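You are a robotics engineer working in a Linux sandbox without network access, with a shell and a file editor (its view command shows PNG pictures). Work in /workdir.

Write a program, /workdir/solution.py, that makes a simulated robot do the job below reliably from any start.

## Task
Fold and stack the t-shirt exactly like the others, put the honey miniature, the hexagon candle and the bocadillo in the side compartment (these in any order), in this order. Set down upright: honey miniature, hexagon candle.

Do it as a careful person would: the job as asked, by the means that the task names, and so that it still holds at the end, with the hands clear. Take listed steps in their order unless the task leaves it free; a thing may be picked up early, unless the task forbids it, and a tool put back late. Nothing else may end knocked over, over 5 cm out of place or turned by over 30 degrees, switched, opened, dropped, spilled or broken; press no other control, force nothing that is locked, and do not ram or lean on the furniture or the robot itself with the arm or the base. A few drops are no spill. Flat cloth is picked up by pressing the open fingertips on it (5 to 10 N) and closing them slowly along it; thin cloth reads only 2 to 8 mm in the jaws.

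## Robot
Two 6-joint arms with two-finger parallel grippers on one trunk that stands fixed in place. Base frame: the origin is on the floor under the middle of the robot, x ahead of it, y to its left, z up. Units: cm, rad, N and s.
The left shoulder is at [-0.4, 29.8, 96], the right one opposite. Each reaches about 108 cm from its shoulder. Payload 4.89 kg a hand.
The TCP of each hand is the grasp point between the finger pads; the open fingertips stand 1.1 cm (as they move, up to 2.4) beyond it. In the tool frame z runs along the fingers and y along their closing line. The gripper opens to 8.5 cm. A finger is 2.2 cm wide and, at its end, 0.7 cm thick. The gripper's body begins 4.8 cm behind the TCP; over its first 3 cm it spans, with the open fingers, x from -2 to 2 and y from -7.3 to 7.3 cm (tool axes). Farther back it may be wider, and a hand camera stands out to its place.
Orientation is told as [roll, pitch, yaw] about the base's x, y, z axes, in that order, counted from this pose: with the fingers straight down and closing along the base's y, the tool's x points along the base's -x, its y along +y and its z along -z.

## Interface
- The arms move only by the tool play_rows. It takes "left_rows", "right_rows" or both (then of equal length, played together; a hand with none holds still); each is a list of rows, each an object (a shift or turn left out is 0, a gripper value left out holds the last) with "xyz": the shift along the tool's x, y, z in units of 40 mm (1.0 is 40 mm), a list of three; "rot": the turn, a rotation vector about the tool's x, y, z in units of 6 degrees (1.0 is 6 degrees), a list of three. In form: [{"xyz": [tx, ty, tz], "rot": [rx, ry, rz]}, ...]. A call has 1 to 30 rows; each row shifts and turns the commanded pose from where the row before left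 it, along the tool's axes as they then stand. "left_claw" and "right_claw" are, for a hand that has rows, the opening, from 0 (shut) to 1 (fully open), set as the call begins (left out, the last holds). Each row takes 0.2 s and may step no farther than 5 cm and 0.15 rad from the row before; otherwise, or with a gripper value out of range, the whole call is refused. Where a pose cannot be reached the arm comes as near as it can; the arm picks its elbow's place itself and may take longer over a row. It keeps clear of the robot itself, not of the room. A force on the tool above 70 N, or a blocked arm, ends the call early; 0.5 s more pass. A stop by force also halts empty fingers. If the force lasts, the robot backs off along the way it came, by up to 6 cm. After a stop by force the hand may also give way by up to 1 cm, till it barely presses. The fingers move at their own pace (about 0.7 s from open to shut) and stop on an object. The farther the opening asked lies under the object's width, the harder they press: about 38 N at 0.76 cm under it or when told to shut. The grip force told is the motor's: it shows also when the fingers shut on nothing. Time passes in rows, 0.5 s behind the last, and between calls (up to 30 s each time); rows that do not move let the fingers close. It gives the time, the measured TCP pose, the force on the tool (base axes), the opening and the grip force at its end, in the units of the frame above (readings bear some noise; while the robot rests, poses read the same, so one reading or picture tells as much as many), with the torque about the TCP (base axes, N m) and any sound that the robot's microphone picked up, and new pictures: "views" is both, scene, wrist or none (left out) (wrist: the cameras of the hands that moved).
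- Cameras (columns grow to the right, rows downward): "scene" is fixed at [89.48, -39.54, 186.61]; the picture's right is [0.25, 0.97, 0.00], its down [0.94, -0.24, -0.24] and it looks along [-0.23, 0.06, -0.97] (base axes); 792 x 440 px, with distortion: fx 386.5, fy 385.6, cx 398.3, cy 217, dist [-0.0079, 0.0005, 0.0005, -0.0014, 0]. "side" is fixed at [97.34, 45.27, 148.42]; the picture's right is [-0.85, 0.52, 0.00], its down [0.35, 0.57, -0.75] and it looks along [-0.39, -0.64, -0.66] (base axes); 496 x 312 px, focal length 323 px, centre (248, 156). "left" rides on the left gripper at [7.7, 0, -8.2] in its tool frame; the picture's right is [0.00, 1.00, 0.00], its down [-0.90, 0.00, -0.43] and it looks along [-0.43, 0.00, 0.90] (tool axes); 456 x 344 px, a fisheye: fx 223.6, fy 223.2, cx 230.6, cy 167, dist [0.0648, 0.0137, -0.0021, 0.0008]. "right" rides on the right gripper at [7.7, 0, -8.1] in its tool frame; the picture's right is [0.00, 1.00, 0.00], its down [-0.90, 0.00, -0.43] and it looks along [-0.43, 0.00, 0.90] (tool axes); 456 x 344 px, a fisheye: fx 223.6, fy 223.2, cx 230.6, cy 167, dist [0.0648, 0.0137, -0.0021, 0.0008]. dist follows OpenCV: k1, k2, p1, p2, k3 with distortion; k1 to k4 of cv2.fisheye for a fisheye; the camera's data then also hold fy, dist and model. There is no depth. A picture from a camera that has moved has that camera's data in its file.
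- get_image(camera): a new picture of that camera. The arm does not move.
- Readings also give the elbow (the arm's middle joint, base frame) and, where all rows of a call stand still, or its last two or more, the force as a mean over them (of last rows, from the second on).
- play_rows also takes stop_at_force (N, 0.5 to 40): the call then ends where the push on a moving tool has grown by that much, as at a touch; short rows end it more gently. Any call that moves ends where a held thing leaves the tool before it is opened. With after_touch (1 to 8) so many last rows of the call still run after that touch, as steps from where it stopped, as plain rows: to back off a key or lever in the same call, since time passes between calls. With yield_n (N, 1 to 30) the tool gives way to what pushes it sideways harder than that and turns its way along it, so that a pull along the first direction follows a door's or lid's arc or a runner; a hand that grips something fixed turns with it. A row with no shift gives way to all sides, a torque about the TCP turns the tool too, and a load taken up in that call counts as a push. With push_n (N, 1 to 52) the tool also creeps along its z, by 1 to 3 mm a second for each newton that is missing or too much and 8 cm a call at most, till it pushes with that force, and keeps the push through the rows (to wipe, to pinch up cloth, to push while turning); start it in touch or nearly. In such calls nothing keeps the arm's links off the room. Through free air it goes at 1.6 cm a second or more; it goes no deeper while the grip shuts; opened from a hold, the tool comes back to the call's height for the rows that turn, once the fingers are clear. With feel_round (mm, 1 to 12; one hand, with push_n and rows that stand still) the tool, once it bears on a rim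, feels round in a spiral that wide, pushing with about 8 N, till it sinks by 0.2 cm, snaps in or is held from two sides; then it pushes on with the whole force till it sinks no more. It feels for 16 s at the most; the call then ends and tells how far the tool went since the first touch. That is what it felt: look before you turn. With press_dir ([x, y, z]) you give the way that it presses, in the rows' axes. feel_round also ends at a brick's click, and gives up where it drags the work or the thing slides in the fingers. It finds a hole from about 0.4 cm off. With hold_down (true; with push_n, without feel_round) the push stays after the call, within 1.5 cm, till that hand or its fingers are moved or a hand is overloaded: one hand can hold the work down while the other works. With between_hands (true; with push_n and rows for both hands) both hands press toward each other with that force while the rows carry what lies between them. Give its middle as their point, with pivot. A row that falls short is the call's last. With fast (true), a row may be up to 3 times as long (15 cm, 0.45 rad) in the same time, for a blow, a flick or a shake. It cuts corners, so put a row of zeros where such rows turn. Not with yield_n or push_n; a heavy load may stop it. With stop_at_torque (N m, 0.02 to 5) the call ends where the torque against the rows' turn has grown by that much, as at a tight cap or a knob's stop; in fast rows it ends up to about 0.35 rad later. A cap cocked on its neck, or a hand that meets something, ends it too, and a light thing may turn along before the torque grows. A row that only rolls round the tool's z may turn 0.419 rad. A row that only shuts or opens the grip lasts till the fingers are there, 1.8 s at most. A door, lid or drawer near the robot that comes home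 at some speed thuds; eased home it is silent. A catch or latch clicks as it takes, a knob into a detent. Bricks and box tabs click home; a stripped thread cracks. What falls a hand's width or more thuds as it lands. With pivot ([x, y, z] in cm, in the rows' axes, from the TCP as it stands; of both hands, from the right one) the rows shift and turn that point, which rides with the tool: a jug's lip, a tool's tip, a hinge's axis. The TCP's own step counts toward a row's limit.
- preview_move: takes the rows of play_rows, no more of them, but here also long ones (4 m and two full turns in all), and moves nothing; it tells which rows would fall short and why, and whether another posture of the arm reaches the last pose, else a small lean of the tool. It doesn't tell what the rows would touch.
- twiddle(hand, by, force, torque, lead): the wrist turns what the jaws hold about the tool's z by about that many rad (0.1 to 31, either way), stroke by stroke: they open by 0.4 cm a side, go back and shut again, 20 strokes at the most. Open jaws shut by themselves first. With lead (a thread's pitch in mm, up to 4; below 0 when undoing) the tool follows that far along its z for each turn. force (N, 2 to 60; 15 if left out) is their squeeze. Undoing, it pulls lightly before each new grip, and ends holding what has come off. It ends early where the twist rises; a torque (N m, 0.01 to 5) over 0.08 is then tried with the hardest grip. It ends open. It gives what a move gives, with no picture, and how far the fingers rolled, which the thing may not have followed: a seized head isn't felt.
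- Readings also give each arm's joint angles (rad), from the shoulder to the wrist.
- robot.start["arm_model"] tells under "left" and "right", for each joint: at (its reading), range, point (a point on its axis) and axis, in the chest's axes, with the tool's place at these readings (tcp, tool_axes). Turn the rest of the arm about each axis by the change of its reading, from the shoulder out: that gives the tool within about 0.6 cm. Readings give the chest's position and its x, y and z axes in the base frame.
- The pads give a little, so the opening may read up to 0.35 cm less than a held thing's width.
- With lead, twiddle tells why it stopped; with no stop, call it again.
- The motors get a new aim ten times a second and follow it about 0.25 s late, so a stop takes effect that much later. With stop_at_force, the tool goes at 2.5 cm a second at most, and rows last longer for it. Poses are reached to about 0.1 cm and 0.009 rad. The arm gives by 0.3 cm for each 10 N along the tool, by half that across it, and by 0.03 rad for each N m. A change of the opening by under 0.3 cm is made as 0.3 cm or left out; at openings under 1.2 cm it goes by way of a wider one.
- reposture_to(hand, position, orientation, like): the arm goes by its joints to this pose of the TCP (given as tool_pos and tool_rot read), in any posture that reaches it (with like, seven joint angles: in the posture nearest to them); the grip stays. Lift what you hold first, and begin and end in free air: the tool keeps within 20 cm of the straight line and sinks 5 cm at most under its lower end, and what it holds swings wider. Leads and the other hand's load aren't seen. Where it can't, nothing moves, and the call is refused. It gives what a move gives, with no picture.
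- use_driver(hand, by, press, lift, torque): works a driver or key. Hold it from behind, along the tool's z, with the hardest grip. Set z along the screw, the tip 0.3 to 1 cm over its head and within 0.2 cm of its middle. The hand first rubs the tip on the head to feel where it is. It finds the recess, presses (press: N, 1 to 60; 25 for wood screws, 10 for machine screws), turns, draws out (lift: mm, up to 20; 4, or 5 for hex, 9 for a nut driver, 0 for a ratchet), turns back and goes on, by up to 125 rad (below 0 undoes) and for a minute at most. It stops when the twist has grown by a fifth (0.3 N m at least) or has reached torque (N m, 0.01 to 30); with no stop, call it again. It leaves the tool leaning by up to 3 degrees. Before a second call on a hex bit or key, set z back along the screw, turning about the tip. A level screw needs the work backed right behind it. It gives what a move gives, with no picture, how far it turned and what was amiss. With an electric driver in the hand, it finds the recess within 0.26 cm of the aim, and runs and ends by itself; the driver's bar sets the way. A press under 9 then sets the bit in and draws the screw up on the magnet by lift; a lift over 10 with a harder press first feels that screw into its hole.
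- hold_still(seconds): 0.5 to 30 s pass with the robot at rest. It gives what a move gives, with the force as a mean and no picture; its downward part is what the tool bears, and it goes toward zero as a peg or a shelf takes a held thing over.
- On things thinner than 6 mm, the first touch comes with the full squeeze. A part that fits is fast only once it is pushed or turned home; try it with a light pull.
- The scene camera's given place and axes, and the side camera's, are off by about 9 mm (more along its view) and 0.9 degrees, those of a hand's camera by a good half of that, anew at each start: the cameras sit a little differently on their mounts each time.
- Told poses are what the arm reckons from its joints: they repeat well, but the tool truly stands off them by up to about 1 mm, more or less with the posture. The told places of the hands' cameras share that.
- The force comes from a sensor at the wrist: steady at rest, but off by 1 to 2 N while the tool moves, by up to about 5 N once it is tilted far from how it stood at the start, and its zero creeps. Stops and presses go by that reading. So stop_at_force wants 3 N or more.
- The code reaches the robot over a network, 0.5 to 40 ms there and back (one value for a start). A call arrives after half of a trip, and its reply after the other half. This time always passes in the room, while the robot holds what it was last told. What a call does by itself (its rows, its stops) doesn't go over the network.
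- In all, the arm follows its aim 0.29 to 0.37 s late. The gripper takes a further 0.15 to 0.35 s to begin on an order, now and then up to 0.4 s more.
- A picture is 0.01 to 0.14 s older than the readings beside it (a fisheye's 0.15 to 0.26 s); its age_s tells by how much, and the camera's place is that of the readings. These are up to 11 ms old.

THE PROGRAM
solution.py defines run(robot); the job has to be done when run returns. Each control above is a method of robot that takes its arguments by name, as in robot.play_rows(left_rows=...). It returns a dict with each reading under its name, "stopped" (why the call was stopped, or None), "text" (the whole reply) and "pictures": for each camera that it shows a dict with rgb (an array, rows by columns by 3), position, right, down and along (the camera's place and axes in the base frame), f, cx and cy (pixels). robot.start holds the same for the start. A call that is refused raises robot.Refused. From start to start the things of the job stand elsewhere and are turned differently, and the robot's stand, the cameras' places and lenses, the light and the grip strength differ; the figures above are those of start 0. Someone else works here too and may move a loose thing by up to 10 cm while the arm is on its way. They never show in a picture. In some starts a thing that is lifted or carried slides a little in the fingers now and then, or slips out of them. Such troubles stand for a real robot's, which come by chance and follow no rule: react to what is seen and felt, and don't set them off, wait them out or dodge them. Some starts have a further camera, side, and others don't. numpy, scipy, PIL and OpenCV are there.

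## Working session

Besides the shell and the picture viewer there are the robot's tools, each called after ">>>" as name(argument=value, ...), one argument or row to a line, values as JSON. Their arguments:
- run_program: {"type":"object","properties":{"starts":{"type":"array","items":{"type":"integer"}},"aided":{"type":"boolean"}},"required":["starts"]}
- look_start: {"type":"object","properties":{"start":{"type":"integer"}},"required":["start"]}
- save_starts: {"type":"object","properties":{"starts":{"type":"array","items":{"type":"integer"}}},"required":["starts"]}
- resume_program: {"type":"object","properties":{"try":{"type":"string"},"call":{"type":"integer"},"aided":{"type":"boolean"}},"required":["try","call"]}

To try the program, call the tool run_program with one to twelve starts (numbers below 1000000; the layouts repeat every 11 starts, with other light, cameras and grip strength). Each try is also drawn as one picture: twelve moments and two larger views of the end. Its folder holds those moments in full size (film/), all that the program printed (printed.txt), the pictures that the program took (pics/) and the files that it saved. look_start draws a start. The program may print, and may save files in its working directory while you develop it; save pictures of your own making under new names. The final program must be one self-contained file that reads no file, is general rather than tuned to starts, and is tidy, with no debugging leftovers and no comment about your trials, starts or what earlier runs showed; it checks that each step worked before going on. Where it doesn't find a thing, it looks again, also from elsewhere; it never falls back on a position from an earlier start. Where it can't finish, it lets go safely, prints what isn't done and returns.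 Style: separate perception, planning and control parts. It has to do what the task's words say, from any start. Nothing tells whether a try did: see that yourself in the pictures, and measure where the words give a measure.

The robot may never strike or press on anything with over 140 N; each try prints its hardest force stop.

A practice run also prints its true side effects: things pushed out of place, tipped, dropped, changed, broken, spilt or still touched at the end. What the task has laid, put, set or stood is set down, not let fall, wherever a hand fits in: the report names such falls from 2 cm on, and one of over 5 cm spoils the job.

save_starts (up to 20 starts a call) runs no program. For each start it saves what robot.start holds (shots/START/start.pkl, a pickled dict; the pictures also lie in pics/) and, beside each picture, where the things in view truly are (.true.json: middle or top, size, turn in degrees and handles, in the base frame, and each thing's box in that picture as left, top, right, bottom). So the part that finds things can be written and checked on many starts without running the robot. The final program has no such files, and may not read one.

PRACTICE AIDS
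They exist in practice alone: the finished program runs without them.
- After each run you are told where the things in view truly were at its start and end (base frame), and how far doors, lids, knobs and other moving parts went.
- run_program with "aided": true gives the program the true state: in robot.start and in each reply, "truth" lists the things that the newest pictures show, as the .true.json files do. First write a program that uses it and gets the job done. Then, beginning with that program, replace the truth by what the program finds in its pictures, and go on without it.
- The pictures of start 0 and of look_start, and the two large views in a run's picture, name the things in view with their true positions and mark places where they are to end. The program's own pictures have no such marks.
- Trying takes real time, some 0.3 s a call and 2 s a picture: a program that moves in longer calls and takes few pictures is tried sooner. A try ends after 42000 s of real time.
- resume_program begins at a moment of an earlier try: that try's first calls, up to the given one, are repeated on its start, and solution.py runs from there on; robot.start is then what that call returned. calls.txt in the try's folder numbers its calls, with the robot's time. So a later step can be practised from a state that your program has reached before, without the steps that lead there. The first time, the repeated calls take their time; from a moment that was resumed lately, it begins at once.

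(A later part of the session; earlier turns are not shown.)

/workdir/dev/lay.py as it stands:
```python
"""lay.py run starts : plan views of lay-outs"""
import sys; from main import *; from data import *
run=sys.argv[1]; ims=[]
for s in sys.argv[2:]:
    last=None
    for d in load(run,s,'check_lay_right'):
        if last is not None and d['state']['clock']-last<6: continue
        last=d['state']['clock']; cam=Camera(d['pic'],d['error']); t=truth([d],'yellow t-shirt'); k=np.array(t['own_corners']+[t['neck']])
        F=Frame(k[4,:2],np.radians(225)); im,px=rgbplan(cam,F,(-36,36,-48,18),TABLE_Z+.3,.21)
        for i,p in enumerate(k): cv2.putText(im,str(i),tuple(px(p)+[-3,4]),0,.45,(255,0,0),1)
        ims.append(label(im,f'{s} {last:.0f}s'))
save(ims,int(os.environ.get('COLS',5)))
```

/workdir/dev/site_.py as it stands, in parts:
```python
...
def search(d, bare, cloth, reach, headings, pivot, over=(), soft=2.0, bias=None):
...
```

>>> run_program(
  starts=[440,441,442,443,444,445,446,447,448,449,450,453],
  aided=true,
)

```text
start 440: the program ran to its end; ended at 228 s after 164 calls; force stops 0; side effects: none; picture: runs/017_start440/film.png
truly, at the start (base frame, cm): yellow t-shirt middle [86.6, -64.5, 77.7], its own corners (two of the hem, then the upper outer ends) [[89.2, -62.2, 74.7], [85.8, -63.0, 74.6], [76.6, -61.2, 74.6], [94.3, -71.1, 75.0]], the middle of its top edge [84.5, -68.8, 74.7], 20% lying open; honey miniature middle [53.6, -21.0, 78.1], turned -67.0 degrees; side compartment top [58.3, 8.3, 75.1], turned 142.0 degrees; hexagon candle middle [56.5, -27.7, 77.8], turned -67.0 degrees; bocadillo middle [59.6, -34.9, 76.6], turned -67.0 degrees; folded yellow t-shirt middle [72.1, -2.6, 78.2], turned 142.0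 degrees; gift hamper middle [68.3, 0.3, 76.3], turned 142.0 degrees; folded yellow t-shirt middle [72.2, -3.3, 76.1], turned 141.0 degrees; gift board middle [56.7, -28.1, 74.9], turned -67.0 degrees
truly, at the end (base frame, cm): yellow t-shirt middle [71.9, -2.6, 80.4], its own corners (two of the hem, then the upper outer ends) [[69.2, -12.4, 79.4], [65.7, -8.4, 79.4], [69.6, -5.5, 79.8], [67.2, -1.4, 79.3]], the middle of its top edge [66.3, -11.9, 79.5], 28% lying open; honey miniature middle [63.5, 14.8, 77.9], turned -113.0 degrees; side compartment top [58.3, 8.3, 75.1], turned 142.0 degrees; hexagon candle middle [58.3, 8.2, 77.6], turned 52.0 degrees; bocadillo middle [53.2, 1.7, 76.4], turned 51.0 degrees
Done.

start 441: the program ran to its end; ended at 234 s after 150 calls; force stops 0; side effects: none; picture: runs/017_start441/film.png
truly, at the start (base frame, cm): yellow t-shirt middle [95.2, -68.1, 77.7], its own corners (two of the hem, then the upper outer ends) [[97.3, -65.3, 74.7], [94.1, -66.7, 74.6], [84.8, -66.6, 74.6], [103.9, -73.1, 75.0]], the middle of its top edge [93.8, -72.6, 74.7], 19% lying open; honey miniature middle [57.5, -40.2, 78.1], turned 137.0 degrees; side compartment top [54.6, 1.3, 75.1], turned 120.0 degrees; hexagon candle middle [52.1, -35.3, 77.8], turned 137.0 degrees; bocadillo middle [46.3, -29.9, 76.6], turned 137.0 degrees; folded yellow t-shirt middle [63.5, -13.9, 78.2], turned 121.0 degrees; gift hamper middle [61.1, -9.7, 76.3], turned 120.0 degrees; folded yellow t-shirt middle [63.2, -13.7, 76.1], turned 120.0 degrees; gift board middle [51.8, -34.9, 74.9], turned 137.0 degrees
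truly, at the end (base frame, cm): yellow t-shirt middle [84.0, -31.2, 77.8], its own corners (two of the hem, then the upper outer ends) [[82.3, -31.8, 74.7], [79.9, -31.8, 74.7], [78.8, -29.7, 80.4], [80.5, -40.6, 74.6]], the middle of its top edge [75.2, -29.5, 75.3], 19% lying open; honey miniature middle [57.5, -40.2, 78.1], turned 137.0 degrees; side compartment top [54.6, 1.3, 75.1], turned 120.0 degrees; hexagon candle middle [52.1, -35.3, 77.8], turned 137.0 degrees; bocadillo middle [46.3, -29.9, 76.6], turned 137.0 degrees
Setback with the shirt: stopped in row 9 (left hand): the held thing left the tool; the commanded pose is now the measured one
Setback with the shirt: the cloth slipped out
Setback with the shirt: dev limit
Setback with the shirt: dev limit
Setback with the shirt: dev limit
Setback with the shirt: dev limit
Setback with the shirt: dev limit
Setback with the shirt: dev limit
Not done: fold the t-shirt neatly onto its pile; put the honey miniature in the side compartment; put the hexagon candle in the side compartment; put the bocadillo in the side compartment

start 442: the program ran to its end; ended at 245 s after 152 calls; force stops 0; side effects: none; picture: runs/017_start442/film.png
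truly, at the start (base frame, cm): yellow t-shirt middle [77.2, -4.7, 77.7], its own corners (two of the hem, then the upper outer ends) [[80.7, -4.3, 74.7], [77.5, -3.0, 74.6], [71.2, 3.8, 74.6], [79.7, -14.6, 75.0]], the middle of its top edge [73.0, -6.9, 74.7], 19% lying open; honey miniature middle [73.7, 45.1, 78.1], turned 86.0 degrees; side compartment top [97.6, 70.1, 75.1], turned 86.0 degrees; hexagon candle middle [74.2, 52.4, 77.8], turned 86.0 degrees; bocadillo middle [74.7, 60.3, 76.6], turned 86.0 degrees
truly, at the end (base frame, cm): yellow t-shirt middle [87.1, 40.5, 78.8], its own corners (two of the hem, then the upper outer ends) [[87.8, 44.8, 78.0], [86.4, 43.9, 85.2], [90.3, 47.4, 79.4], [92.2, 40.2, 76.8]], the middle of its top edge [82.5, 42.2, 76.2], 15% lying open; honey miniature middle [73.7, 45.1, 78.1], turned 86.0 degrees; side compartment top [97.1, 70.1, 75.1], turned 86.0 degrees; hexagon candle middle [74.2, 52.4, 77.8], turned 86.0 degrees; bocadillo middle [74.7, 60.3, 76.6], turned 86.0 degrees
Setback with the shirt: its shoulders cannot be pinched as they lie
Setback with the shirt: its shoulders cannot be pinched as they lie
Setback with the shirt: its shoulders cannot be pinched as they lie
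Setback with the shirt: dev limit
Setback with the shirt: dev limit
Setback with the shirt: dev limit
Setback with the shirt: dev limit
Setback with the shirt: dev limit
Not done: fold the t-shirt neatly onto its pile; put the honey miniature in the side compartment; put the hexagon candle in the side compartment; put the bocadillo in the side compartment

start 443: the program ran to its end; ended at 288 s after 187 calls; force stops 0; side effects: none; picture: runs/017_start443/film.png
truly, at the start (base frame, cm): yellow t-shirt middle [82.4, -68.9, 77.7], its own corners (two of the hem, then the upper outer ends) [[84.9, -66.4, 74.7], [81.6, -67.3, 74.6], [72.4, -65.7, 74.6], [90.3, -75.2, 75.0]], the middle of its top edge [80.4, -73.2, 74.7], 19% lying open; honey miniature middle [43.4, -29.7, 78.1], turned -45.0 degrees; side compartment top [46.5, 2.8, 75.1], turned 145.0 degrees; hexagon candle middle [48.6, -34.9, 77.8], turned -45.0 degrees; bocadillo middle [54.2, -40.4, 76.6], turned -45.0 degrees; folded yellow t-shirt middle [61.0, -7.1, 78.2], turned 146.0 degrees; folded yellow t-shirt middle [61.2, -7.8, 76.1], turned 145.0 degrees; gift hamper middle [57.0, -4.4, 76.3], turned 145.0 degrees; gift board middle [49.0, -35.2, 74.9], turned -45.0 degrees
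truly, at the end (base frame, cm): yellow t-shirt middle [61.0, -7.2, 80.4], its own corners (two of the hem, then the upper outer ends) [[57.4, -14.3, 79.4], [51.9, -12.1, 79.4], [59.8, -9.5, 79.7], [55.8, -7.1, 79.3]], the middle of its top edge [56.1, -17.3, 79.3], 28% lying open; honey miniature middle [50.8, 9.2, 77.9], turned 56.0 degrees; side compartment top [46.5, 2.8, 75.1], turned 145.0 degrees; hexagon candle middle [46.4, 2.7, 77.6], turned 55.0 degrees; bocadillo middle [41.6, -4.3, 76.4], turned 56.0 degrees
Setback with the shirt: its shoulders cannot be pinched as they lie
Done.

start 444: the program ran to its end; ended at 255 s after 168 calls; force stops 0; side effects: none; picture: runs/017_start444/film.png
truly, at the start (base frame, cm): yellow t-shirt middle [90.0, -82.6, 77.7], its own corners (two of the hem, then the upper outer ends) [[92.7, -80.4, 74.7], [89.2, -81.1, 74.6], [80.2, -78.8, 74.6], [97.3, -89.6, 75.0]], the middle of its top edge [87.6, -86.8, 74.7], 19% lying open; honey miniature middle [51.3, -40.7, 78.1], turned 156.0 degrees; side compartment top [44.4, -5.0, 75.1], turned 142.0 degrees; hexagon candle middle [44.6, -37.7, 77.8], turned 156.0 degrees; bocadillo middle [37.4, -34.5, 76.6], turned 156.0 degrees; folded yellow t-shirt middle [58.4, -15.7, 78.2], turned 143.0 degrees; gift hamper middle [54.5, -12.8, 76.3], turned 142.0 degrees; folded yellow t-shirt middle [58.5, -16.5, 76.1], turned 142.0 degrees; gift board middle [44.2, -37.5, 74.9], turned 156.0 degrees
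truly, at the end (base frame, cm): yellow t-shirt middle [58.6, -15.2, 80.5], its own corners (two of the hem, then the upper outer ends) [[55.8, -23.6, 79.7], [52.0, -20.6, 79.4], [55.8, -18.3, 79.8], [53.6, -15.3, 79.4]], the middle of its top edge [53.1, -25.4, 79.4], 28% lying open; honey miniature middle [39.2, -11.8, 77.9], turned 147.0 degrees; side compartment top [44.4, -5.0, 75.1], turned 142.0 degrees; hexagon candle middle [44.3, -5.1, 77.6], turned -127.0 degrees; bocadillo middle [49.1, 1.2, 76.4], turned -127.0 degrees
Done.

start 445: the program ran to its end; ended at 367 s after 244 calls; force stops 0; side effects: none; picture: runs/017_start445/film.png
truly, at the start (base frame, cm): yellow t-shirt middle [91.8, -69.5, 77.7], its own corners (two of the hem, then the upper outer ends) [[94.5, -67.2, 74.7], [91.0, -67.9, 74.6], [82.0, -65.8, 74.6], [99.3, -76.2, 75.0]], the middle of its top edge [89.6, -73.7, 74.7], 19% lying open; honey miniature middle [49.8, -36.1, 78.1], turned 140.0 degrees; side compartment top [47.2, -3.6, 75.1], turned 150.0 degrees; hexagon candle middle [44.2, -31.5, 77.8], turned 140.0 degrees; bocadillo middle [38.1, -26.4, 76.6], turned 140.0 degrees; folded yellow t-shirt middle [62.5, -12.3, 78.2], turned 150.0 degrees; gift hamper middle [58.3, -10.0, 76.3], turned 150.0 degrees; folded yellow t-shirt middle [62.6, -12.9, 76.1], turned 150.0 degrees; gift board middle [43.8, -31.2, 74.9], turned 140.0 degrees
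truly, at the end (base frame, cm): yellow t-shirt middle [62.4, -13.0, 80.8], its own corners (two of the hem, then the upper outer ends) [[58.0, -18.6, 81.0], [57.7, -21.4, 79.8], [60.5, -15.3, 80.5], [56.5, -12.2, 79.3]], the middle of its top edge [58.7, -23.0, 79.8], 26% lying open; honey miniature middle [42.9, -11.0, 77.9], turned 140.0 degrees; side compartment top [47.2, -3.6, 75.1], turned 150.0 degrees; hexagon candle middle [46.9, -3.7, 77.6], turned -119.0 degrees; bocadillo middle [51.0, 3.4, 76.4], turned -120.0 degrees
Setback with the shirt: the hands do not hold the ends of its diagonal
Setback with the shirt: it does not lie face up
Done.

start 446: the program ran to its end; ended at 210 s after 133 calls; force stops 0; side effects: none; picture: runs/017_start446/film.png
truly, at the start (base frame, cm): yellow t-shirt middle [95.2, -59.1, 77.7], its own corners (two of the hem, then the upper outer ends) [[98.2, -57.3, 74.7], [94.7, -57.5, 74.6], [86.1, -54.0, 74.6], [101.6, -67.0, 75.0]], the middle of its top edge [92.4, -62.9, 74.7], 19% lying open; honey miniature middle [54.6, -25.8, 78.1], turned 144.0 degrees; side compartment top [54.7, 8.9, 75.1], turned 125.0 degrees; hexagon candle middle [48.7, -21.5, 77.8], turned 144.0 degrees; bocadillo middle [42.4, -16.8, 76.6], turned 144.0 degrees; folded yellow t-shirt middle [64.8, -5.5, 78.2], turned 125.0 degrees; gift hamper middle [62.0, -1.6, 76.3], turned 125.0 degrees; folded yellow t-shirt middle [64.2, -5.2, 76.1], turned 124.0 degrees; gift board middle [48.3, -21.2, 74.9], turned 144.0 degrees
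truly, at the end (base frame, cm): yellow t-shirt middle [91.9, -24.5, 75.1], its own corners (two of the hem, then the upper outer ends) [[94.8, 4.1, 74.9], [86.5, -21.9, 74.7], [102.5, -47.9, 75.0], [70.5, -18.6, 76.6]], the middle of its top edge [83.3, -39.9, 74.7], 64% lying open; honey miniature middle [54.6, -25.8, 78.1], turned 144.0 degrees; side compartment top [54.7, 8.9, 75.1], turned 125.0 degrees; hexagon candle middle [48.7, -21.5, 77.8], turned 144.0 degrees; bocadillo middle [42.4, -16.8, 76.6], turned 144.0 degrees
Setback with the shirt: it does not lie face up
Setback with the shirt: it does not lie face up
Setback with the shirt: dev limit
Setback with the shirt: dev limit
Setback with the shirt: dev limit
Setback with the shirt: dev limit
Setback with the shirt: dev limit
Setback with the shirt: dev limit
Not done: fold the t-shirt neatly onto its pile; put the honey miniature in the side compartment; put the hexagon candle in the side compartment; put the bocadillo in the side compartment

start 447: the program ran to its end; ended at 286 s after 190 calls; force stops 0; side effects: none; picture: runs/017_start447/film.png
truly, at the start (base frame, cm): yellow t-shirt middle [91.1, -76.5, 77.7], its own corners (two of the hem, then the upper outer ends) [[93.5, -74.0, 74.7], [90.2, -75.1, 74.6], [81.0, -74.0, 74.6], [99.3, -82.4, 75.0]], the middle of its top edge [89.4, -81.0, 74.7], 19% lying open; honey miniature middle [43.2, -30.6, 78.1], turned -46.0 degrees; side compartment top [60.2, -2.5, 75.1], turned 113.0 degrees; hexagon candle middle [48.3, -35.8, 77.8], turned -46.0 degrees; bocadillo middle [53.8, -41.4, 76.6], turned -46.0 degrees; gift board middle [48.6, -36.2, 74.9], turned -46.0 degrees; gift hamper middle [65.2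, -14.4, 76.3], turned 113.0 degrees; folded yellow t-shirt middle [67.1, -18.8, 78.2], turned 113.0 degrees; folded yellow t-shirt middle [67.1, -19.0, 76.1], turned 112.0 degrees
truly, at the end (base frame, cm): yellow t-shirt middle [64.4, -20.0, 80.5], its own corners (two of the hem, then the upper outer ends) [[57.9, -27.7, 76.7], [55.3, -20.3, 79.0], [61.2, -20.1, 80.2], [60.2, -18.9, 79.4]], the middle of its top edge [56.5, -24.5, 79.6], 27% lying open; honey miniature middle [67.8, 0.7, 77.9], turned 22.0 degrees; side compartment top [60.3, -2.6, 75.1], turned 113.0 degrees; hexagon candle middle [60.1, -2.5, 77.6], turned 22.0 degrees; bocadillo middle [52.5, -5.6, 76.4], turned 22.0 degrees
Setback with the shirt: its shoulders cannot be pinched as they lie
Setback with the shirt: the fold is not neat
Setback with the shirt: dev limit
Setback with the shirt: dev limit
Setback with the shirt: dev limit
Setback with the shirt: dev limit
Setback with the shirt: dev limit
Setback with the shirt: dev limit
Not done: fold the t-shirt neatly onto its pile

start 448: the program ran to its end; ended at 246 s after 161 calls; force stops 0; side effects: none; picture: runs/017_start448/film.png
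truly, at the start (base frame, cm): yellow t-shirt middle [88.8, -81.0, 77.7], its own corners (two of the hem, then the upper outer ends) [[89.8, -77.6, 74.7], [87.3, -80.1, 74.6], [78.6, -83.3, 74.6], [98.8, -82.4, 75.0]], the middle of its top edge [89.3, -85.7, 74.7], 19% lying open; honey miniature middle [38.6, -35.8, 78.1], turned 117.0 degrees; side compartment top [56.9, -7.0, 75.1], turned 124.0 degrees; hexagon candle middle [35.3, -29.3, 77.8], turned 117.0 degrees; bocadillo middle [31.7, -22.3, 76.6], turned 117.0 degrees; gift hamper middle [64.0, -17.7, 76.3], turned 124.0 degrees; folded yellow t-shirt middle [66.7, -21.7, 78.2], turned 124.0 degrees; folded yellow t-shirt middle [66.1, -21.4, 76.1], turned 123.0 degrees; gift board middle [35.1, -28.9, 74.9], turned 117.0 degrees
truly, at the end (base frame, cm): yellow t-shirt middle [66.5, -44.8, 78.0], its own corners (two of the hem, then the upper outer ends) [[60.6, -39.0, 77.2], [63.3, -40.2, 79.0], [66.8, -41.8, 74.6], [70.0, -41.6, 74.6]], the middle of its top edge [63.1, -47.3, 74.7], 17% lying open; honey miniature middle [38.6, -35.8, 78.1], turned 117.0 degrees; side compartment top [56.9, -7.0, 75.1], turned 124.0 degrees; hexagon candle middle [35.3, -29.3, 77.8], turned 117.0 degrees; bocadillo middle [31.7, -22.3, 76.6], turned 117.0 degrees
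Setback with the shirt: the hands do not hold the ends of its diagonal
Setback with the shirt: it does not lie face up
Setback with the shirt: its shoulders cannot be pinched as they lie
Setback with the shirt: dev limit
Setback with the shirt: dev limit
Setback with the shirt: dev limit
Setback with the shirt: dev limit
Setback with the shirt: dev limit
Not done: fold the t-shirt neatly onto its pile; put the honey miniature in the side compartment; put the hexagon candle in the side compartment; put the bocadillo in the side compartment

start 449: the program ran to its end; ended at 409 s after 281 calls; force stops 1, the hardest at 70 N; side effects: none; picture: runs/017_start449/film.png
truly, at the start (base frame, cm): yellow t-shirt middle [86.4, -62.8, 77.7], its own corners (two of the hem, then the upper outer ends) [[89.0, -60.5, 74.7], [85.6, -61.2, 74.6], [76.5, -59.2, 74.6], [93.9, -69.5, 75.0]], the middle of its top edge [84.2, -67.0, 74.7], 20% lying open; honey miniature middle [59.5, -38.9, 78.1], turned 135.0 degrees; side compartment top [52.8, -1.6, 75.1], turned 141.0 degrees; hexagon candle middle [54.3, -33.8, 77.8], turned 135.0 degrees; bocadillo middle [48.7, -28.2, 76.6], turned 135.0 degrees; folded yellow t-shirt middle [66.5, -12.7, 78.2], turned 141.0 degrees; gift hamper middle [62.7, -9.7, 76.3], turned 141.0 degrees; folded yellow t-shirt middle [66.5, -13.4, 76.1], turned 140.0 degrees; gift board middle [54.0, -33.4, 74.9], turned 135.0 degrees
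truly, at the end (base frame, cm): yellow t-shirt middle [66.9, -11.9, 80.5], its own corners (two of the hem, then the upper outer ends) [[63.7, -15.8, 79.7], [56.7, -16.0, 79.4], [64.3, -15.9, 81.0], [60.3, -11.6, 79.3]], the middle of its top edge [60.4, -22.2, 79.4], 29% lying open; honey miniature middle [47.5, -8.1, 77.9], turned 141.0 degrees; side compartment top [52.8, -1.6, 75.1], turned 141.0 degrees; hexagon candle middle [52.7, -1.7, 77.6], turned -129.0 degrees; bocadillo middle [58.2, 5.0, 76.4], turned -129.0 degrees
Setback with the shirt: stopped in row 5 (right hand): the force on the tool passed its limit at 70 N (the readings are from after the stop); the commanded pose is now the measured one
Setback with the shirt: it does not lie face up
Done.

start 450: the program ran to its end; ended at 238 s after 167 calls; force stops 0; side effects: none; picture: runs/017_start450/film.png
truly, at the start (base frame, cm): yellow t-shirt middle [96.4, -67.9, 77.7], its own corners (two of the hem, then the upper outer ends) [[99.4, -66.0, 74.7], [95.9, -66.2, 74.6], [87.3, -62.8, 74.6], [102.9, -75.6, 75.0]], the middle of its top edge [93.6, -71.7, 74.7], 20% lying open; honey miniature middle [45.2, -28.2, 78.1], turned -14.0 degrees; side compartment top [66.3, 3.9, 75.1], turned 129.0 degrees; hexagon candle middle [52.3, -29.9, 77.8], turned -14.0 degrees; bocadillo middle [60.0, -31.8, 76.6], turned -14.0 degrees; gift hamper middle [74.3, -6.2, 76.3], turned 129.0 degrees; folded yellow t-shirt middle [77.4, -9.9, 78.2], turned 129.0 degrees; folded yellow t-shirt middle [76.8, -9.7, 76.1], turned 128.0 degrees; gift board middle [52.8, -30.1, 74.9], turned -14.0 degrees
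truly, at the end (base frame, cm): yellow t-shirt middle [77.3, -9.9, 80.5], its own corners (two of the hem, then the upper outer ends) [[71.4, -17.4, 79.4], [68.3, -14.3, 79.4], [74.9, -12.0, 79.7], [73.2, -7.1, 79.3]], the middle of its top edge [70.7, -17.7, 80.1], 27% lying open; honey miniature middle [72.8, 8.8, 77.9], turned 49.0 degrees; side compartment top [66.3, 3.9, 75.1], turned 128.0 degrees; hexagon candle middle [66.4, 3.7, 77.6], turned 38.0 degrees; bocadillo middle [59.7, -1.7, 76.4], turned 38.0 degrees
Done.

start 453: the program ran to its end; ended at 241 s after 152 calls; force stops 0; side effects: none; picture: runs/017_start453/film.png
truly, at the start (base frame, cm): yellow t-shirt middle [77.2, -4.7, 77.7], its own corners (two of the hem, then the upper outer ends) [[80.7, -4.3, 74.7], [77.5, -3.0, 74.6], [71.2, 3.8, 74.6], [79.7, -14.6, 75.0]], the middle of its top edge [73.0, -6.9, 74.7], 19% lying open; honey miniature middle [73.7, 45.1, 78.1], turned 86.0 degrees; side compartment top [97.6, 70.1, 75.1], turned 86.0 degrees; hexagon candle middle [74.2, 52.4, 77.8], turned 86.0 degrees; bocadillo middle [74.7, 60.3, 76.6], turned 86.0 degrees
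truly, at the end (base frame, cm): yellow t-shirt middle [86.5, 42.4, 80.0], its own corners (two of the hem, then the upper outer ends) [[86.6, 46.0, 79.3], [87.8, 48.5, 80.8], [89.4, 46.7, 79.3], [95.6, 44.0, 76.7]], the middle of its top edge [78.0, 40.4, 74.7], 15% lying open; honey miniature middle [73.7, 45.1, 78.1], turned 86.0 degrees; side compartment top [97.3, 70.0, 75.1], turned 86.0 degrees; hexagon candle middle [74.2, 52.4, 77.8], turned 86.0 degrees; bocadillo middle [74.7, 60.3, 76.6], turned 86.0 degrees
Setback with the shirt: its shoulders cannot be pinched as they lie
Setback with the shirt: its shoulders cannot be pinched as they lie
Setback with the shirt: its shoulders cannot be pinched as they lie
Setback with the shirt: dev limit
Setback with the shirt: dev limit
Setback with the shirt: dev limit
Setback with the shirt: dev limit
Setback with the shirt: dev limit
Not done: fold the t-shirt neatly onto its pile; put the honey miniature in the side compartment; put the hexagon candle in the side compartment; put the bocadillo in the side compartment
```

```bash
cd /workdir/dev; for s in 441 442 446 447 453; do echo == $s; grep -E 'fit_collar|span|SETBACK|_catch_lowest [0-9]|set_jaws|pinch L|shoulder_pin|!!|catch_lowest L' ../runs/017_start$s/log.txt | grep -v 'dev limit' | cut -c1-170 | sed 's/F\[[^]]*\]//g'; done; python lay.py 017 440 441 442 443 444 446 447 450 453
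```

```text
== 441
#57 [73s r365]      pinch L[ 44.    42.05 130.41]  w8.51 R[102.65 -72.43  77.35]  w0.23
#69 [96s r1043]      catch_lowest L[ 71.56 -19.4  106.93]  w0.36 R[ 65.79 -20.82 155.73]  w0.23
#69 [96s r1043] < _catch_lowest 49.5 L[ 71.56 -19.4  106.93]  w0.36 R[ 65.79 -20.82 155.73]  w0.23
#72 [102s r1191]    span 48.0
#79 [111s r1468]    fit_collar (F(106.8,-9.6,229.5) 0.227 True) cpu0.1
#79 [111s r1468]    shoulder_pinches {l:(14.5 [ 70.35 -29.88  74.82  -0.71   0.29  -0.12]) r:(14.5 [ 92.39 -48.74  74.6    2.43  -0.01   0.14])} cpu0.0
#81 [114s r1501]    shoulder_pinches {l:(14.5 [ 70.35 -29.88  74.82  -0.71   0.29  -0.12]) r:(14.5 [ 92.39 -48.74  74.6    2.43  -0.01   0.14])} cpu0.0
#85 [120s r1596]      pinch L[ 69.74 -29.58  77.25]  w0.13 R[ 92.4  -49.13  77.15]  w3.0
#86 [122s r1648]      pinch L[ 69.74 -29.58  77.25]  w0.13 R[ 92.46 -49.16  77.14]  w0.2
#91 [131s r1869]    span 32.0
#95 [137s r2057]   !! lay_double stopped in row 9 (left hand): the held thing left the tool; the commanded pose is now the measured one L[55.49 -7.59 87.63] F[-0.5 -1.3 -
#95 [137s r2057] < SETBACK lay_double stopped in row 9 (left hand): the held thing left the tool; the commanded pose is now the measured one L[55.49 -7.59 87.63] F[-0.5 -
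#109 [159s r2621]      catch_lowest L[ 74.15 -18.18 104.94]  w0.23 R[ 65.83 -20.74 151.25]  w0.2
#109 [159s r2621] < _catch_lowest 47 L[ 74.15 -18.18 104.94]  w0.23 R[ 65.83 -20.74 151.25]  w0.2
#123 [186s r3318]      catch_lowest L[ 65.73  20.76 151.31]  w0.23 R[ 67.44  20.94 106.51]  w0.4
#123 [186s r3318] < _catch_lowest 45.4 L[ 65.73  20.76 151.31]  w0.23 R[ 67.44  20.94 106.51]  w0.4
#127 [194s r3507]    span 49.5
#134 [203s r3719]    fit_collar (F(109.1,-7.2,224.4) 0.457 False) cpu0.1
#136 [205s r3768]    fit_collar (F(108.7,-6.8,225.9) 0.45 True) cpu0.1
#136 [205s r3768]    shoulder_pinches {l:(11.5 [ 72.34 -27.88  74.71  -0.77   0.21  -0.07]) r:(14.5 [ 91.93 -45.03  74.6    2.37  -0.     0.14])} cpu0.0
#138 [209s r3821]    shoulder_pinches {l:(11.5 [ 72.34 -27.88  74.71  -0.77   0.21  -0.07]) r:(14.5 [ 91.93 -45.03  74.6    2.37  -0.     0.14])} cpu0.0
#142 [214s r3890]      pinch L[ 71.84 -27.72  77.2 ]  w0.23 R[ 91.98 -45.36  77.23]  w3.04
#143 [220s r4018]      pinch L[ 71.84 -27.72  77.2 ]  w0.23 R[ 91.98 -45.38  77.17]  w0.13
#144 [223s r4091] < SETBACK take_shoulders the cloth slipped out L[ 78.01 -19.96 118.61]  w0.23 R[ 97.77 -38.14 118.59]  w0.0
== 442
#57 [74s r294]      pinch L[ 44.1   41.95 130.48]  w8.53 R[ 81.16 -13.77  77.11]  w0.36
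#80 [118s r1586]      catch_lowest L[ 73.46 -21.38 109.  ]  w0.23 R[ 65.84 -20.74 155.82]  w0.36
#80 [118s r1586] < _catch_lowest 47.5 L[ 73.46 -21.38 109.  ]  w0.23 R[ 65.84 -20.74 155.82]  w0.36
#83 [123s r1740]    span 48.0
#90 [132s r2088]    fit_collar (F(103.2,21.8,234.0) 0.331 True) cpu0.1
#90 [132s r2088]    shoulder_pinches None cpu0.0
#90 [132s r2088] < SETBACK check_lay its shoulders cannot be pinched as they lie L[84.76 26.13 83.2 ]  w0.23 R[ 72.23 -13.05 114.54]  w8
#102 [158s r2750]      catch_lowest L[ 65.75  20.82 151.35]  w0.23 R[ 71.52  24.19 108.2 ]  w0.44
#102 [158s r2750] < _catch_lowest 43.8 L[ 65.75  20.82 151.35]  w0.23 R[ 71.52  24.19 108.2 ]  w0.44
#105 [164s r2929]    span 48.0
#112 [172s r3255]    fit_collar (F(103.4,25.3,243.1) 0.348 True) cpu0.1
#112 [172s r3255]    shoulder_pinches None cpu0.0
#112 [172s r3255] < SETBACK check_lay its shoulders cannot be pinched as they lie L[84.76 26.18 83.26]  w0.23 R[ 72.2  -13.2  114.66]  w
#124 [191s r3706]      catch_lowest L[ 65.72  20.84 151.37]  w0.23 R[ 69.75  22.89 107.47]  w0.23
#124 [191s r3706] < _catch_lowest 44.6 L[ 65.72  20.84 151.37]  w0.23 R[ 69.75  22.89 107.47]  w0.23
#127 [197s r3839]    span 48.0
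#134 [206s r4067]    fit_collar (F(103.4,25.9,244.1) 0.424 True) cpu0.1
#134 [206s r4067]    shoulder_pinches None cpu0.0
#134 [206s r4067] < SETBACK check_lay its shoulders cannot be pinched as they lie L[84.77 26.18 83.26]  w0.23 R[ 72.23 -13.23 114.71]  w
== 446
#57 [76s r469]      pinch L[ 43.99  42.04 130.41]  w8.52 R[101.56 -65.75  77.37]  w0.33
#69 [97s r1055]      catch_lowest L[ 62.91 -21.79 108.51]  w0.24 R[ 65.82 -20.85 155.78]  w0.27
#69 [97s r1055] < _catch_lowest 47.9 L[ 62.91 -21.79 108.51]  w0.24 R[ 65.82 -20.85 155.78]  w0.27
#72 [102s r1225]    span 48.0
#79 [112s r1567]    fit_collar (F(113.4,-13.6,201.0) 0.654 False) cpu0.1
#81 [114s r1636]    fit_collar (F(113.9,-14.5,197.4) 0.641 False) cpu0.1
#83 [117s r1718] < SETBACK check_lay it does not lie face up L[91.89  1.92 92.02]  w4.05 R[ 84.36 -27.12 114.41]  w8.49
#90 [134s r1979]      pinch L[91.87  1.92 92.09]  w4.05 R[94.67 -6.39 77.69]  w0.39
#102 [161s r2737]      catch_lowest L[ 67.89 -15.35 107.69]  w0.24 R[ 65.98 -20.65 151.28]  w0.36
#102 [161s r2737] < _catch_lowest 44.2 L[ 67.89 -15.35 107.69]  w0.24 R[ 65.98 -20.65 151.28]  w0.36
#116 [185s r3406]      catch_lowest L[ 65.79  20.89 151.29]  w0.24 R[ 67.86  12.16 108.03]  w0.27
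#116 [185s r3406] < _catch_lowest 43.8 L[ 65.79  20.89 151.29]  w0.24 R[ 67.86  12.16 108.03]  w0.27
#119 [192s r3570]    span 48.0
#126 [201s r3790]    fit_collar (F(111.0,-6.7,230.5) 0.173 False) cpu0.1
#128 [203s r3839]    fit_collar (F(111.0,-6.9,230.5) 0.211 False) cpu0.1
#130 [207s r3893] < SETBACK check_lay it does not lie face up L[91.84  1.94 92.06]  w4.05 R[ 84.35 -27.16 114.44]  w8.49
== 447
#57 [76s r474]      pinch L[ 43.82  42.01 130.4 ]  w8.53 R[ 98.27 -81.73  77.25]  w0.32
#69 [98s r1046]      catch_lowest L[ 71.23 -18.62 106.9 ]  w0.25 R[ 65.75 -20.9  155.71]  w0.29
#69 [98s r1046] < _catch_lowest 49.5 L[ 71.23 -18.62 106.9 ]  w0.25 R[ 65.75 -20.9  155.71]  w0.29
#73 [105s r1232]    span 49.5
#80 [114s r1533]    fit_collar (F(89.0,-3.1,184.0) 0.331 True) cpu0.1
#80 [114s r1533]    shoulder_pinches None cpu0.0
#80 [114s r1533] < SETBACK check_lay its shoulders cannot be pinched as they lie L[78.9  13.03 81.81]  w0.25 R[ 41.68 -11.22 114.43]  w8
#92 [135s r2056]      catch_lowest L[ 65.66  20.74 151.28]  w0.22 R[ 71.24   9.91 106.95]  w0.36
#92 [135s r2056] < _catch_lowest 45 L[ 65.66  20.74 151.28]  w0.22 R[ 71.24   9.91 106.95]  w0.36
#95 [140s r2218]    span 48.0
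#102 [150s r2460]    fit_collar (F(86.0,-2.0,189.6) 0.233 True) cpu0.1
#102 [150s r2460]    shoulder_pinches {l:(14.5 [45.03  5.77 74.6  -1.4   0.12 -0.08]) r:(13.5 [ 49.27 -21.91  74.6    1.74   0.08   0.12])} cpu0.0
#104 [153s r2522]    shoulder_pinches {l:(14.5 [45.03  5.77 74.6  -1.4   0.12 -0.08]) r:(13.5 [ 49.27 -21.91  74.6    1.74   0.08   0.12])} cpu0.0
#108 [158s r2595]      pinch L[44.74  5.96 77.06]  w0.22 R[ 49.1  -22.26  77.1 ]  w3.1
#109 [160s r2643]      pinch L[44.72  5.97 77.1 ]  w0.22 R[ 49.13 -22.25  77.08]  w0.14
#114 [169s r2875]    span 31.0
#118 [176s r3124]   !! lay_double stopped in row 12 (right hand): the held thing left the tool; the commanded pose is now the measured one L[ 56.27 -13.06  82.43] F[-1.4 
#126 [191s r3492]      pinch L[ 75.69 -11.25  81.88]  w0.36 R[ 62.96 -17.47  81.83]  w5.54
#127 [194s r3623]      pinch L[ 75.71 -11.27  81.88]  w0.36 R[ 62.99 -17.55  82.18]  w0.68
#129 [199s r3738]    span 13.1
#145 [221s r4109] < SETBACK check_fold the fold is not neat L[ 50.3   23.64 108.3 ]  w8.53 R[ 72.53 -23.12 114.44]  w8.53
== 453
#57 [72s r250]      pinch L[ 43.99  42.   130.41]  w8.52 R[ 81.01 -13.92  77.08]  w0.32
#80 [119s r1686]      catch_lowest L[ 73.02 -21.01 108.76]  w0.24 R[ 65.81 -20.79 155.73]  w0.27
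#80 [119s r1686] < _catch_lowest 47.5 L[ 73.02 -21.01 108.76]  w0.24 R[ 65.81 -20.79 155.73]  w0.27
#83 [124s r1846]    span 48.0
#90 [132s r2191]    fit_collar (F(101.5,22.1,236.9) 0.256 True) cpu0.1
#90 [132s r2191]    shoulder_pinches None cpu0.0
#90 [132s r2191] < SETBACK check_lay its shoulders cannot be pinched as they lie L[83.05 25.62 83.01]  w0.24 R[ 72.88 -13.79 114.45]  w8.52
#102 [153s r2742]      catch_lowest L[ 65.81  20.64 151.16]  w0.24 R[ 69.19  24.25 108.62]  w0.24
#102 [153s r2742] < _catch_lowest 43.4 L[ 65.81  20.64 151.16]  w0.24 R[ 69.19  24.25 108.62]  w0.24
#105 [159s r2916]    span 48.0
#112 [168s r3277]    fit_collar (F(101.7,26.4,247.1) 0.389 True) cpu0.1
#112 [168s r3277]    shoulder_pinches None cpu0.0
#112 [168s r3277] < SETBACK check_lay its shoulders cannot be pinched as they lie L[83.02 25.59 83.04]  w0.24 R[ 72.81 -13.86 114.48]  w8.52
#124 [190s r3787]      catch_lowest L[ 65.81  20.66 151.17]  w0.24 R[ 71.67  23.82 108.14]  w0.24
#124 [190s r3787] < _catch_lowest 43.8 L[ 65.81  20.66 151.17]  w0.24 R[ 71.67  23.82 108.14]  w0.24
#127 [195s r3916]    span 48.0
#134 [204s r4135]    fit_collar (F(101.6,25.7,246.1) 0.349 True) cpu0.1
#134 [204s r4135]    shoulder_pinches None cpu0.0
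#134 [204s r4135] < SETBACK check_lay its shoulders cannot be pinched as they lie L[82.97 25.64 83.01]  w0.24 R[ 72.87 -13.87 114.5 ]  w
```

View /workdir/v/a.png

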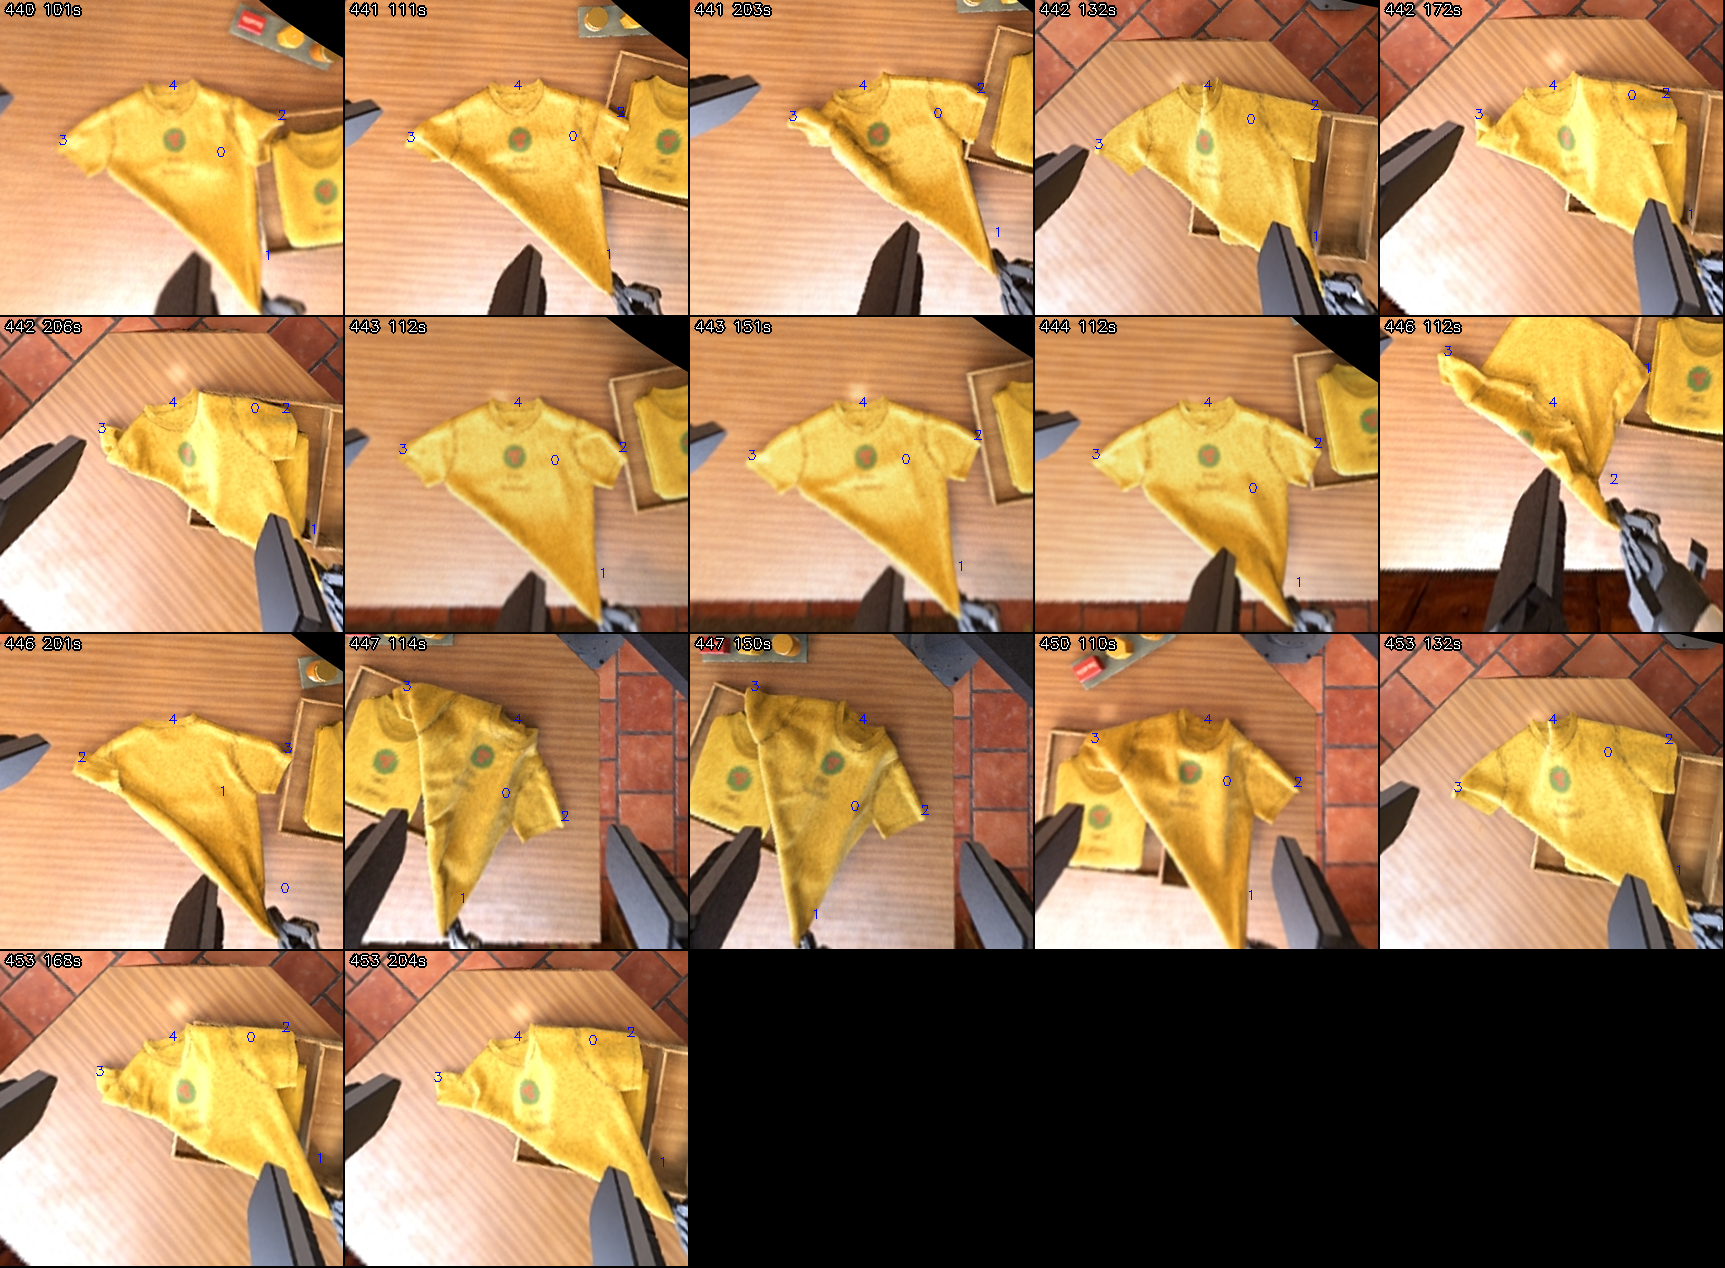

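```bash
cd /workdir/dev; CELL=.12 COLS=4 python rep.py 017 check_fold; python - <<'E'
import glob,re
for run in ('014','015','017'):
    for d in sorted(glob.glob(f'/workdir/runs/{run}_start*')):
        L=open(d+'/log.txt').read().split('\n'); ins=False; out=[]
        for l in L:
            if '> take_shoulders' in l: ins=True; out.append('|')
            if ins and re.search(r'\]      \w+ L',l) : out.append('/'.join(re.findall(r' w([\d.]+)',l))) if ('pinch' in l or 'jaws' in l) else None
            if '< take_shoulders' in l or 'SETBACK take_sh' in l: ins=False; out.append('lifted '+'/'.join(re.findall(r' w([\d.]+)',l)))
            if 'left the tool' in l and '!!' in l: out.append('SLIP '+l.split('!!')[1].split()[0]+re.search(r'\((\w+) hand',l).group(1))
        print(d[-12:],*out)
E
```

```text
440 check_ x -9.8..9.7 y -9.9..10.2 size [17.8 18.8] top 3.7 own (-3.5,9.4,0.2) (1.7,8.4,0.2) (0.3,3.7,0.6) (4.7,1.9,0.1) (-0.9,10.8,0.3)
443 check_ x -9.3..8.6 y -9.8..11.6 size [17.9 19.8] top 3.6 own (-0.8,8.0,0.2) (5.1,9.1,0.2) (-0.2,2.6,0.5) (4.5,2.8,0.1) (-1.3,11.2,0.1)
444 check_ x -9.0..9.5 y -10.6..10.9 size [17.  19.1] top 3.6 own (-2.4,7.8,0.5) (2.4,7.7,0.2) (0.7,3.6,0.6) (4.3,2.5,0.2) (-1.3,10.9,0.2)
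445 check_ x -8.7..7.6 y -8.4..12.7 size [15.5 20.9] top 4.2 own (1.1,7.7,1.8) (-0.0,10.3,0.6) (0.5,3.6,1.3) (5.4,2.8,0.1) (-1.7,11.3,0.6)
447 check_ x -10.8..10.2 y -6.9..11.4 size [16.4 21. ] top 4.5 own (-4.4,11.9,-2.5) (3.4,11.2,-0.2) (1.2,5.8,1.0) (2.7,6.2,0.2) (-0.9,11.9,0.4)
447 check_ x -10.8..10.2 y -6.9..11.4 size [16.4 21. ] top 4.5 own (-4.4,11.9,-2.5) (3.4,11.2,-0.2) (1.2,5.8,1.0) (2.7,6.2,0.2) (-0.9,11.9,0.4)
449 check_ x -9.4..9.4 y -11.6..11.1 size [16.3 19.9] top 4.1 own (0.4,4.2,0.5) (5.8,8.7,0.2) (-0.2,3.9,1.8) (5.6,3.0,0.1) (-0.9,11.3,0.2)
450 check_ x -9.6..8.9 y -10.9..11.0 size [18.2 20.4] top 3.4 own (-1.8,9.2,0.2) (2.6,9.6,0.2) (0.1,3.0,0.5) (5.0,1.2,0.1) (-1.5,9.9,0.9)
014_start220 | 0.24/0.19 lifted 0.24/0.19
014_start221 | 0.19/0.19 lifted 0.19/0.19
014_start222 | 0.23/0.21 lifted 0.23/0.21
014_start223 | 0.2/0.2 lifted 0.2/0.2
014_start224 | 0.25/0.2 lifted 0.25/0.2
014_start225 | 0.16/0.21 lifted 0.16/0.21
014_start226 | 0.17/0.21 lifted 0.17/0.21
014_start227 | 0.2/0.23 lifted 0.16/0.23
014_start228 | 0.19/0.19 lifted 0.19/0.19
014_start229 | 0.16/0.2 lifted 0.16/0.2
014_start230 | 0.21/0.17 lifted 0.21/0.17
014_start233
015_start330 | 0.2/3.04 0.2/0.2 lifted 0.2/0.2 SLIP carryright
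015_start331 | 0.0/3.04 0.0/0.24 0.29/0.24 lifted 0.29/0.24
015_start332
015_start333
015_start334 | 0.0/2.96 0.0/0.21 0.32/0.21 lifted 0.32/0.21 SLIP put_downleft
015_start335 | 0.21/3.04 0.21/0.21 lifted 0.21/0.21
015_start336 | 0.25/3.01 0.25/0.19 lifted 0.25/0.19
015_start337 SLIP pinchright
015_start338 | 0.19/3.07 0.19/0.19 lifted 0.19/0.19
015_start339 | 0.19/3.04 0.19/0.23 lifted 0.19/0.23 | lifted 8.51/8.51
015_start340 | 0.2/2.96 0.2/0.2 lifted 0.17/0.2 | lifted 8.53/8.53
015_start343
017_start440 | 0.23/3.04 0.23/0.21 lifted 0.23/0.21
017_start441 | 0.13/3.0 0.13/0.2 lifted 0.13/0.2 SLIP lay_doubleleft | 0.23/3.04 0.23/0.13 lifted 0.23/0.0
017_start442
017_start443 | 0.2/3.04 0.2/0.2 lifted 0.2/0.2
017_start444 | 0.0/3.04 0.0/0.21 0.37/0.21 lifted 0.32/0.21
017_start445 | 0.17/2.96 0.17/0.21 lifted 0.17/0.21 SLIP lay_doubleleft
017_start446
017_start447 | 0.22/3.1 0.22/0.14 lifted 0.22/0.14 SLIP lay_doubleright
017_start448
017_start449 | SLIP pinchleft 0.0/3.04 0.0/3.04 0.0/0.25 0.21/0.25 lifted 0.21/0.25
017_start450 | 0.18/3.0 0.18/0.18 lifted 0.18/0.18
017_start453
```

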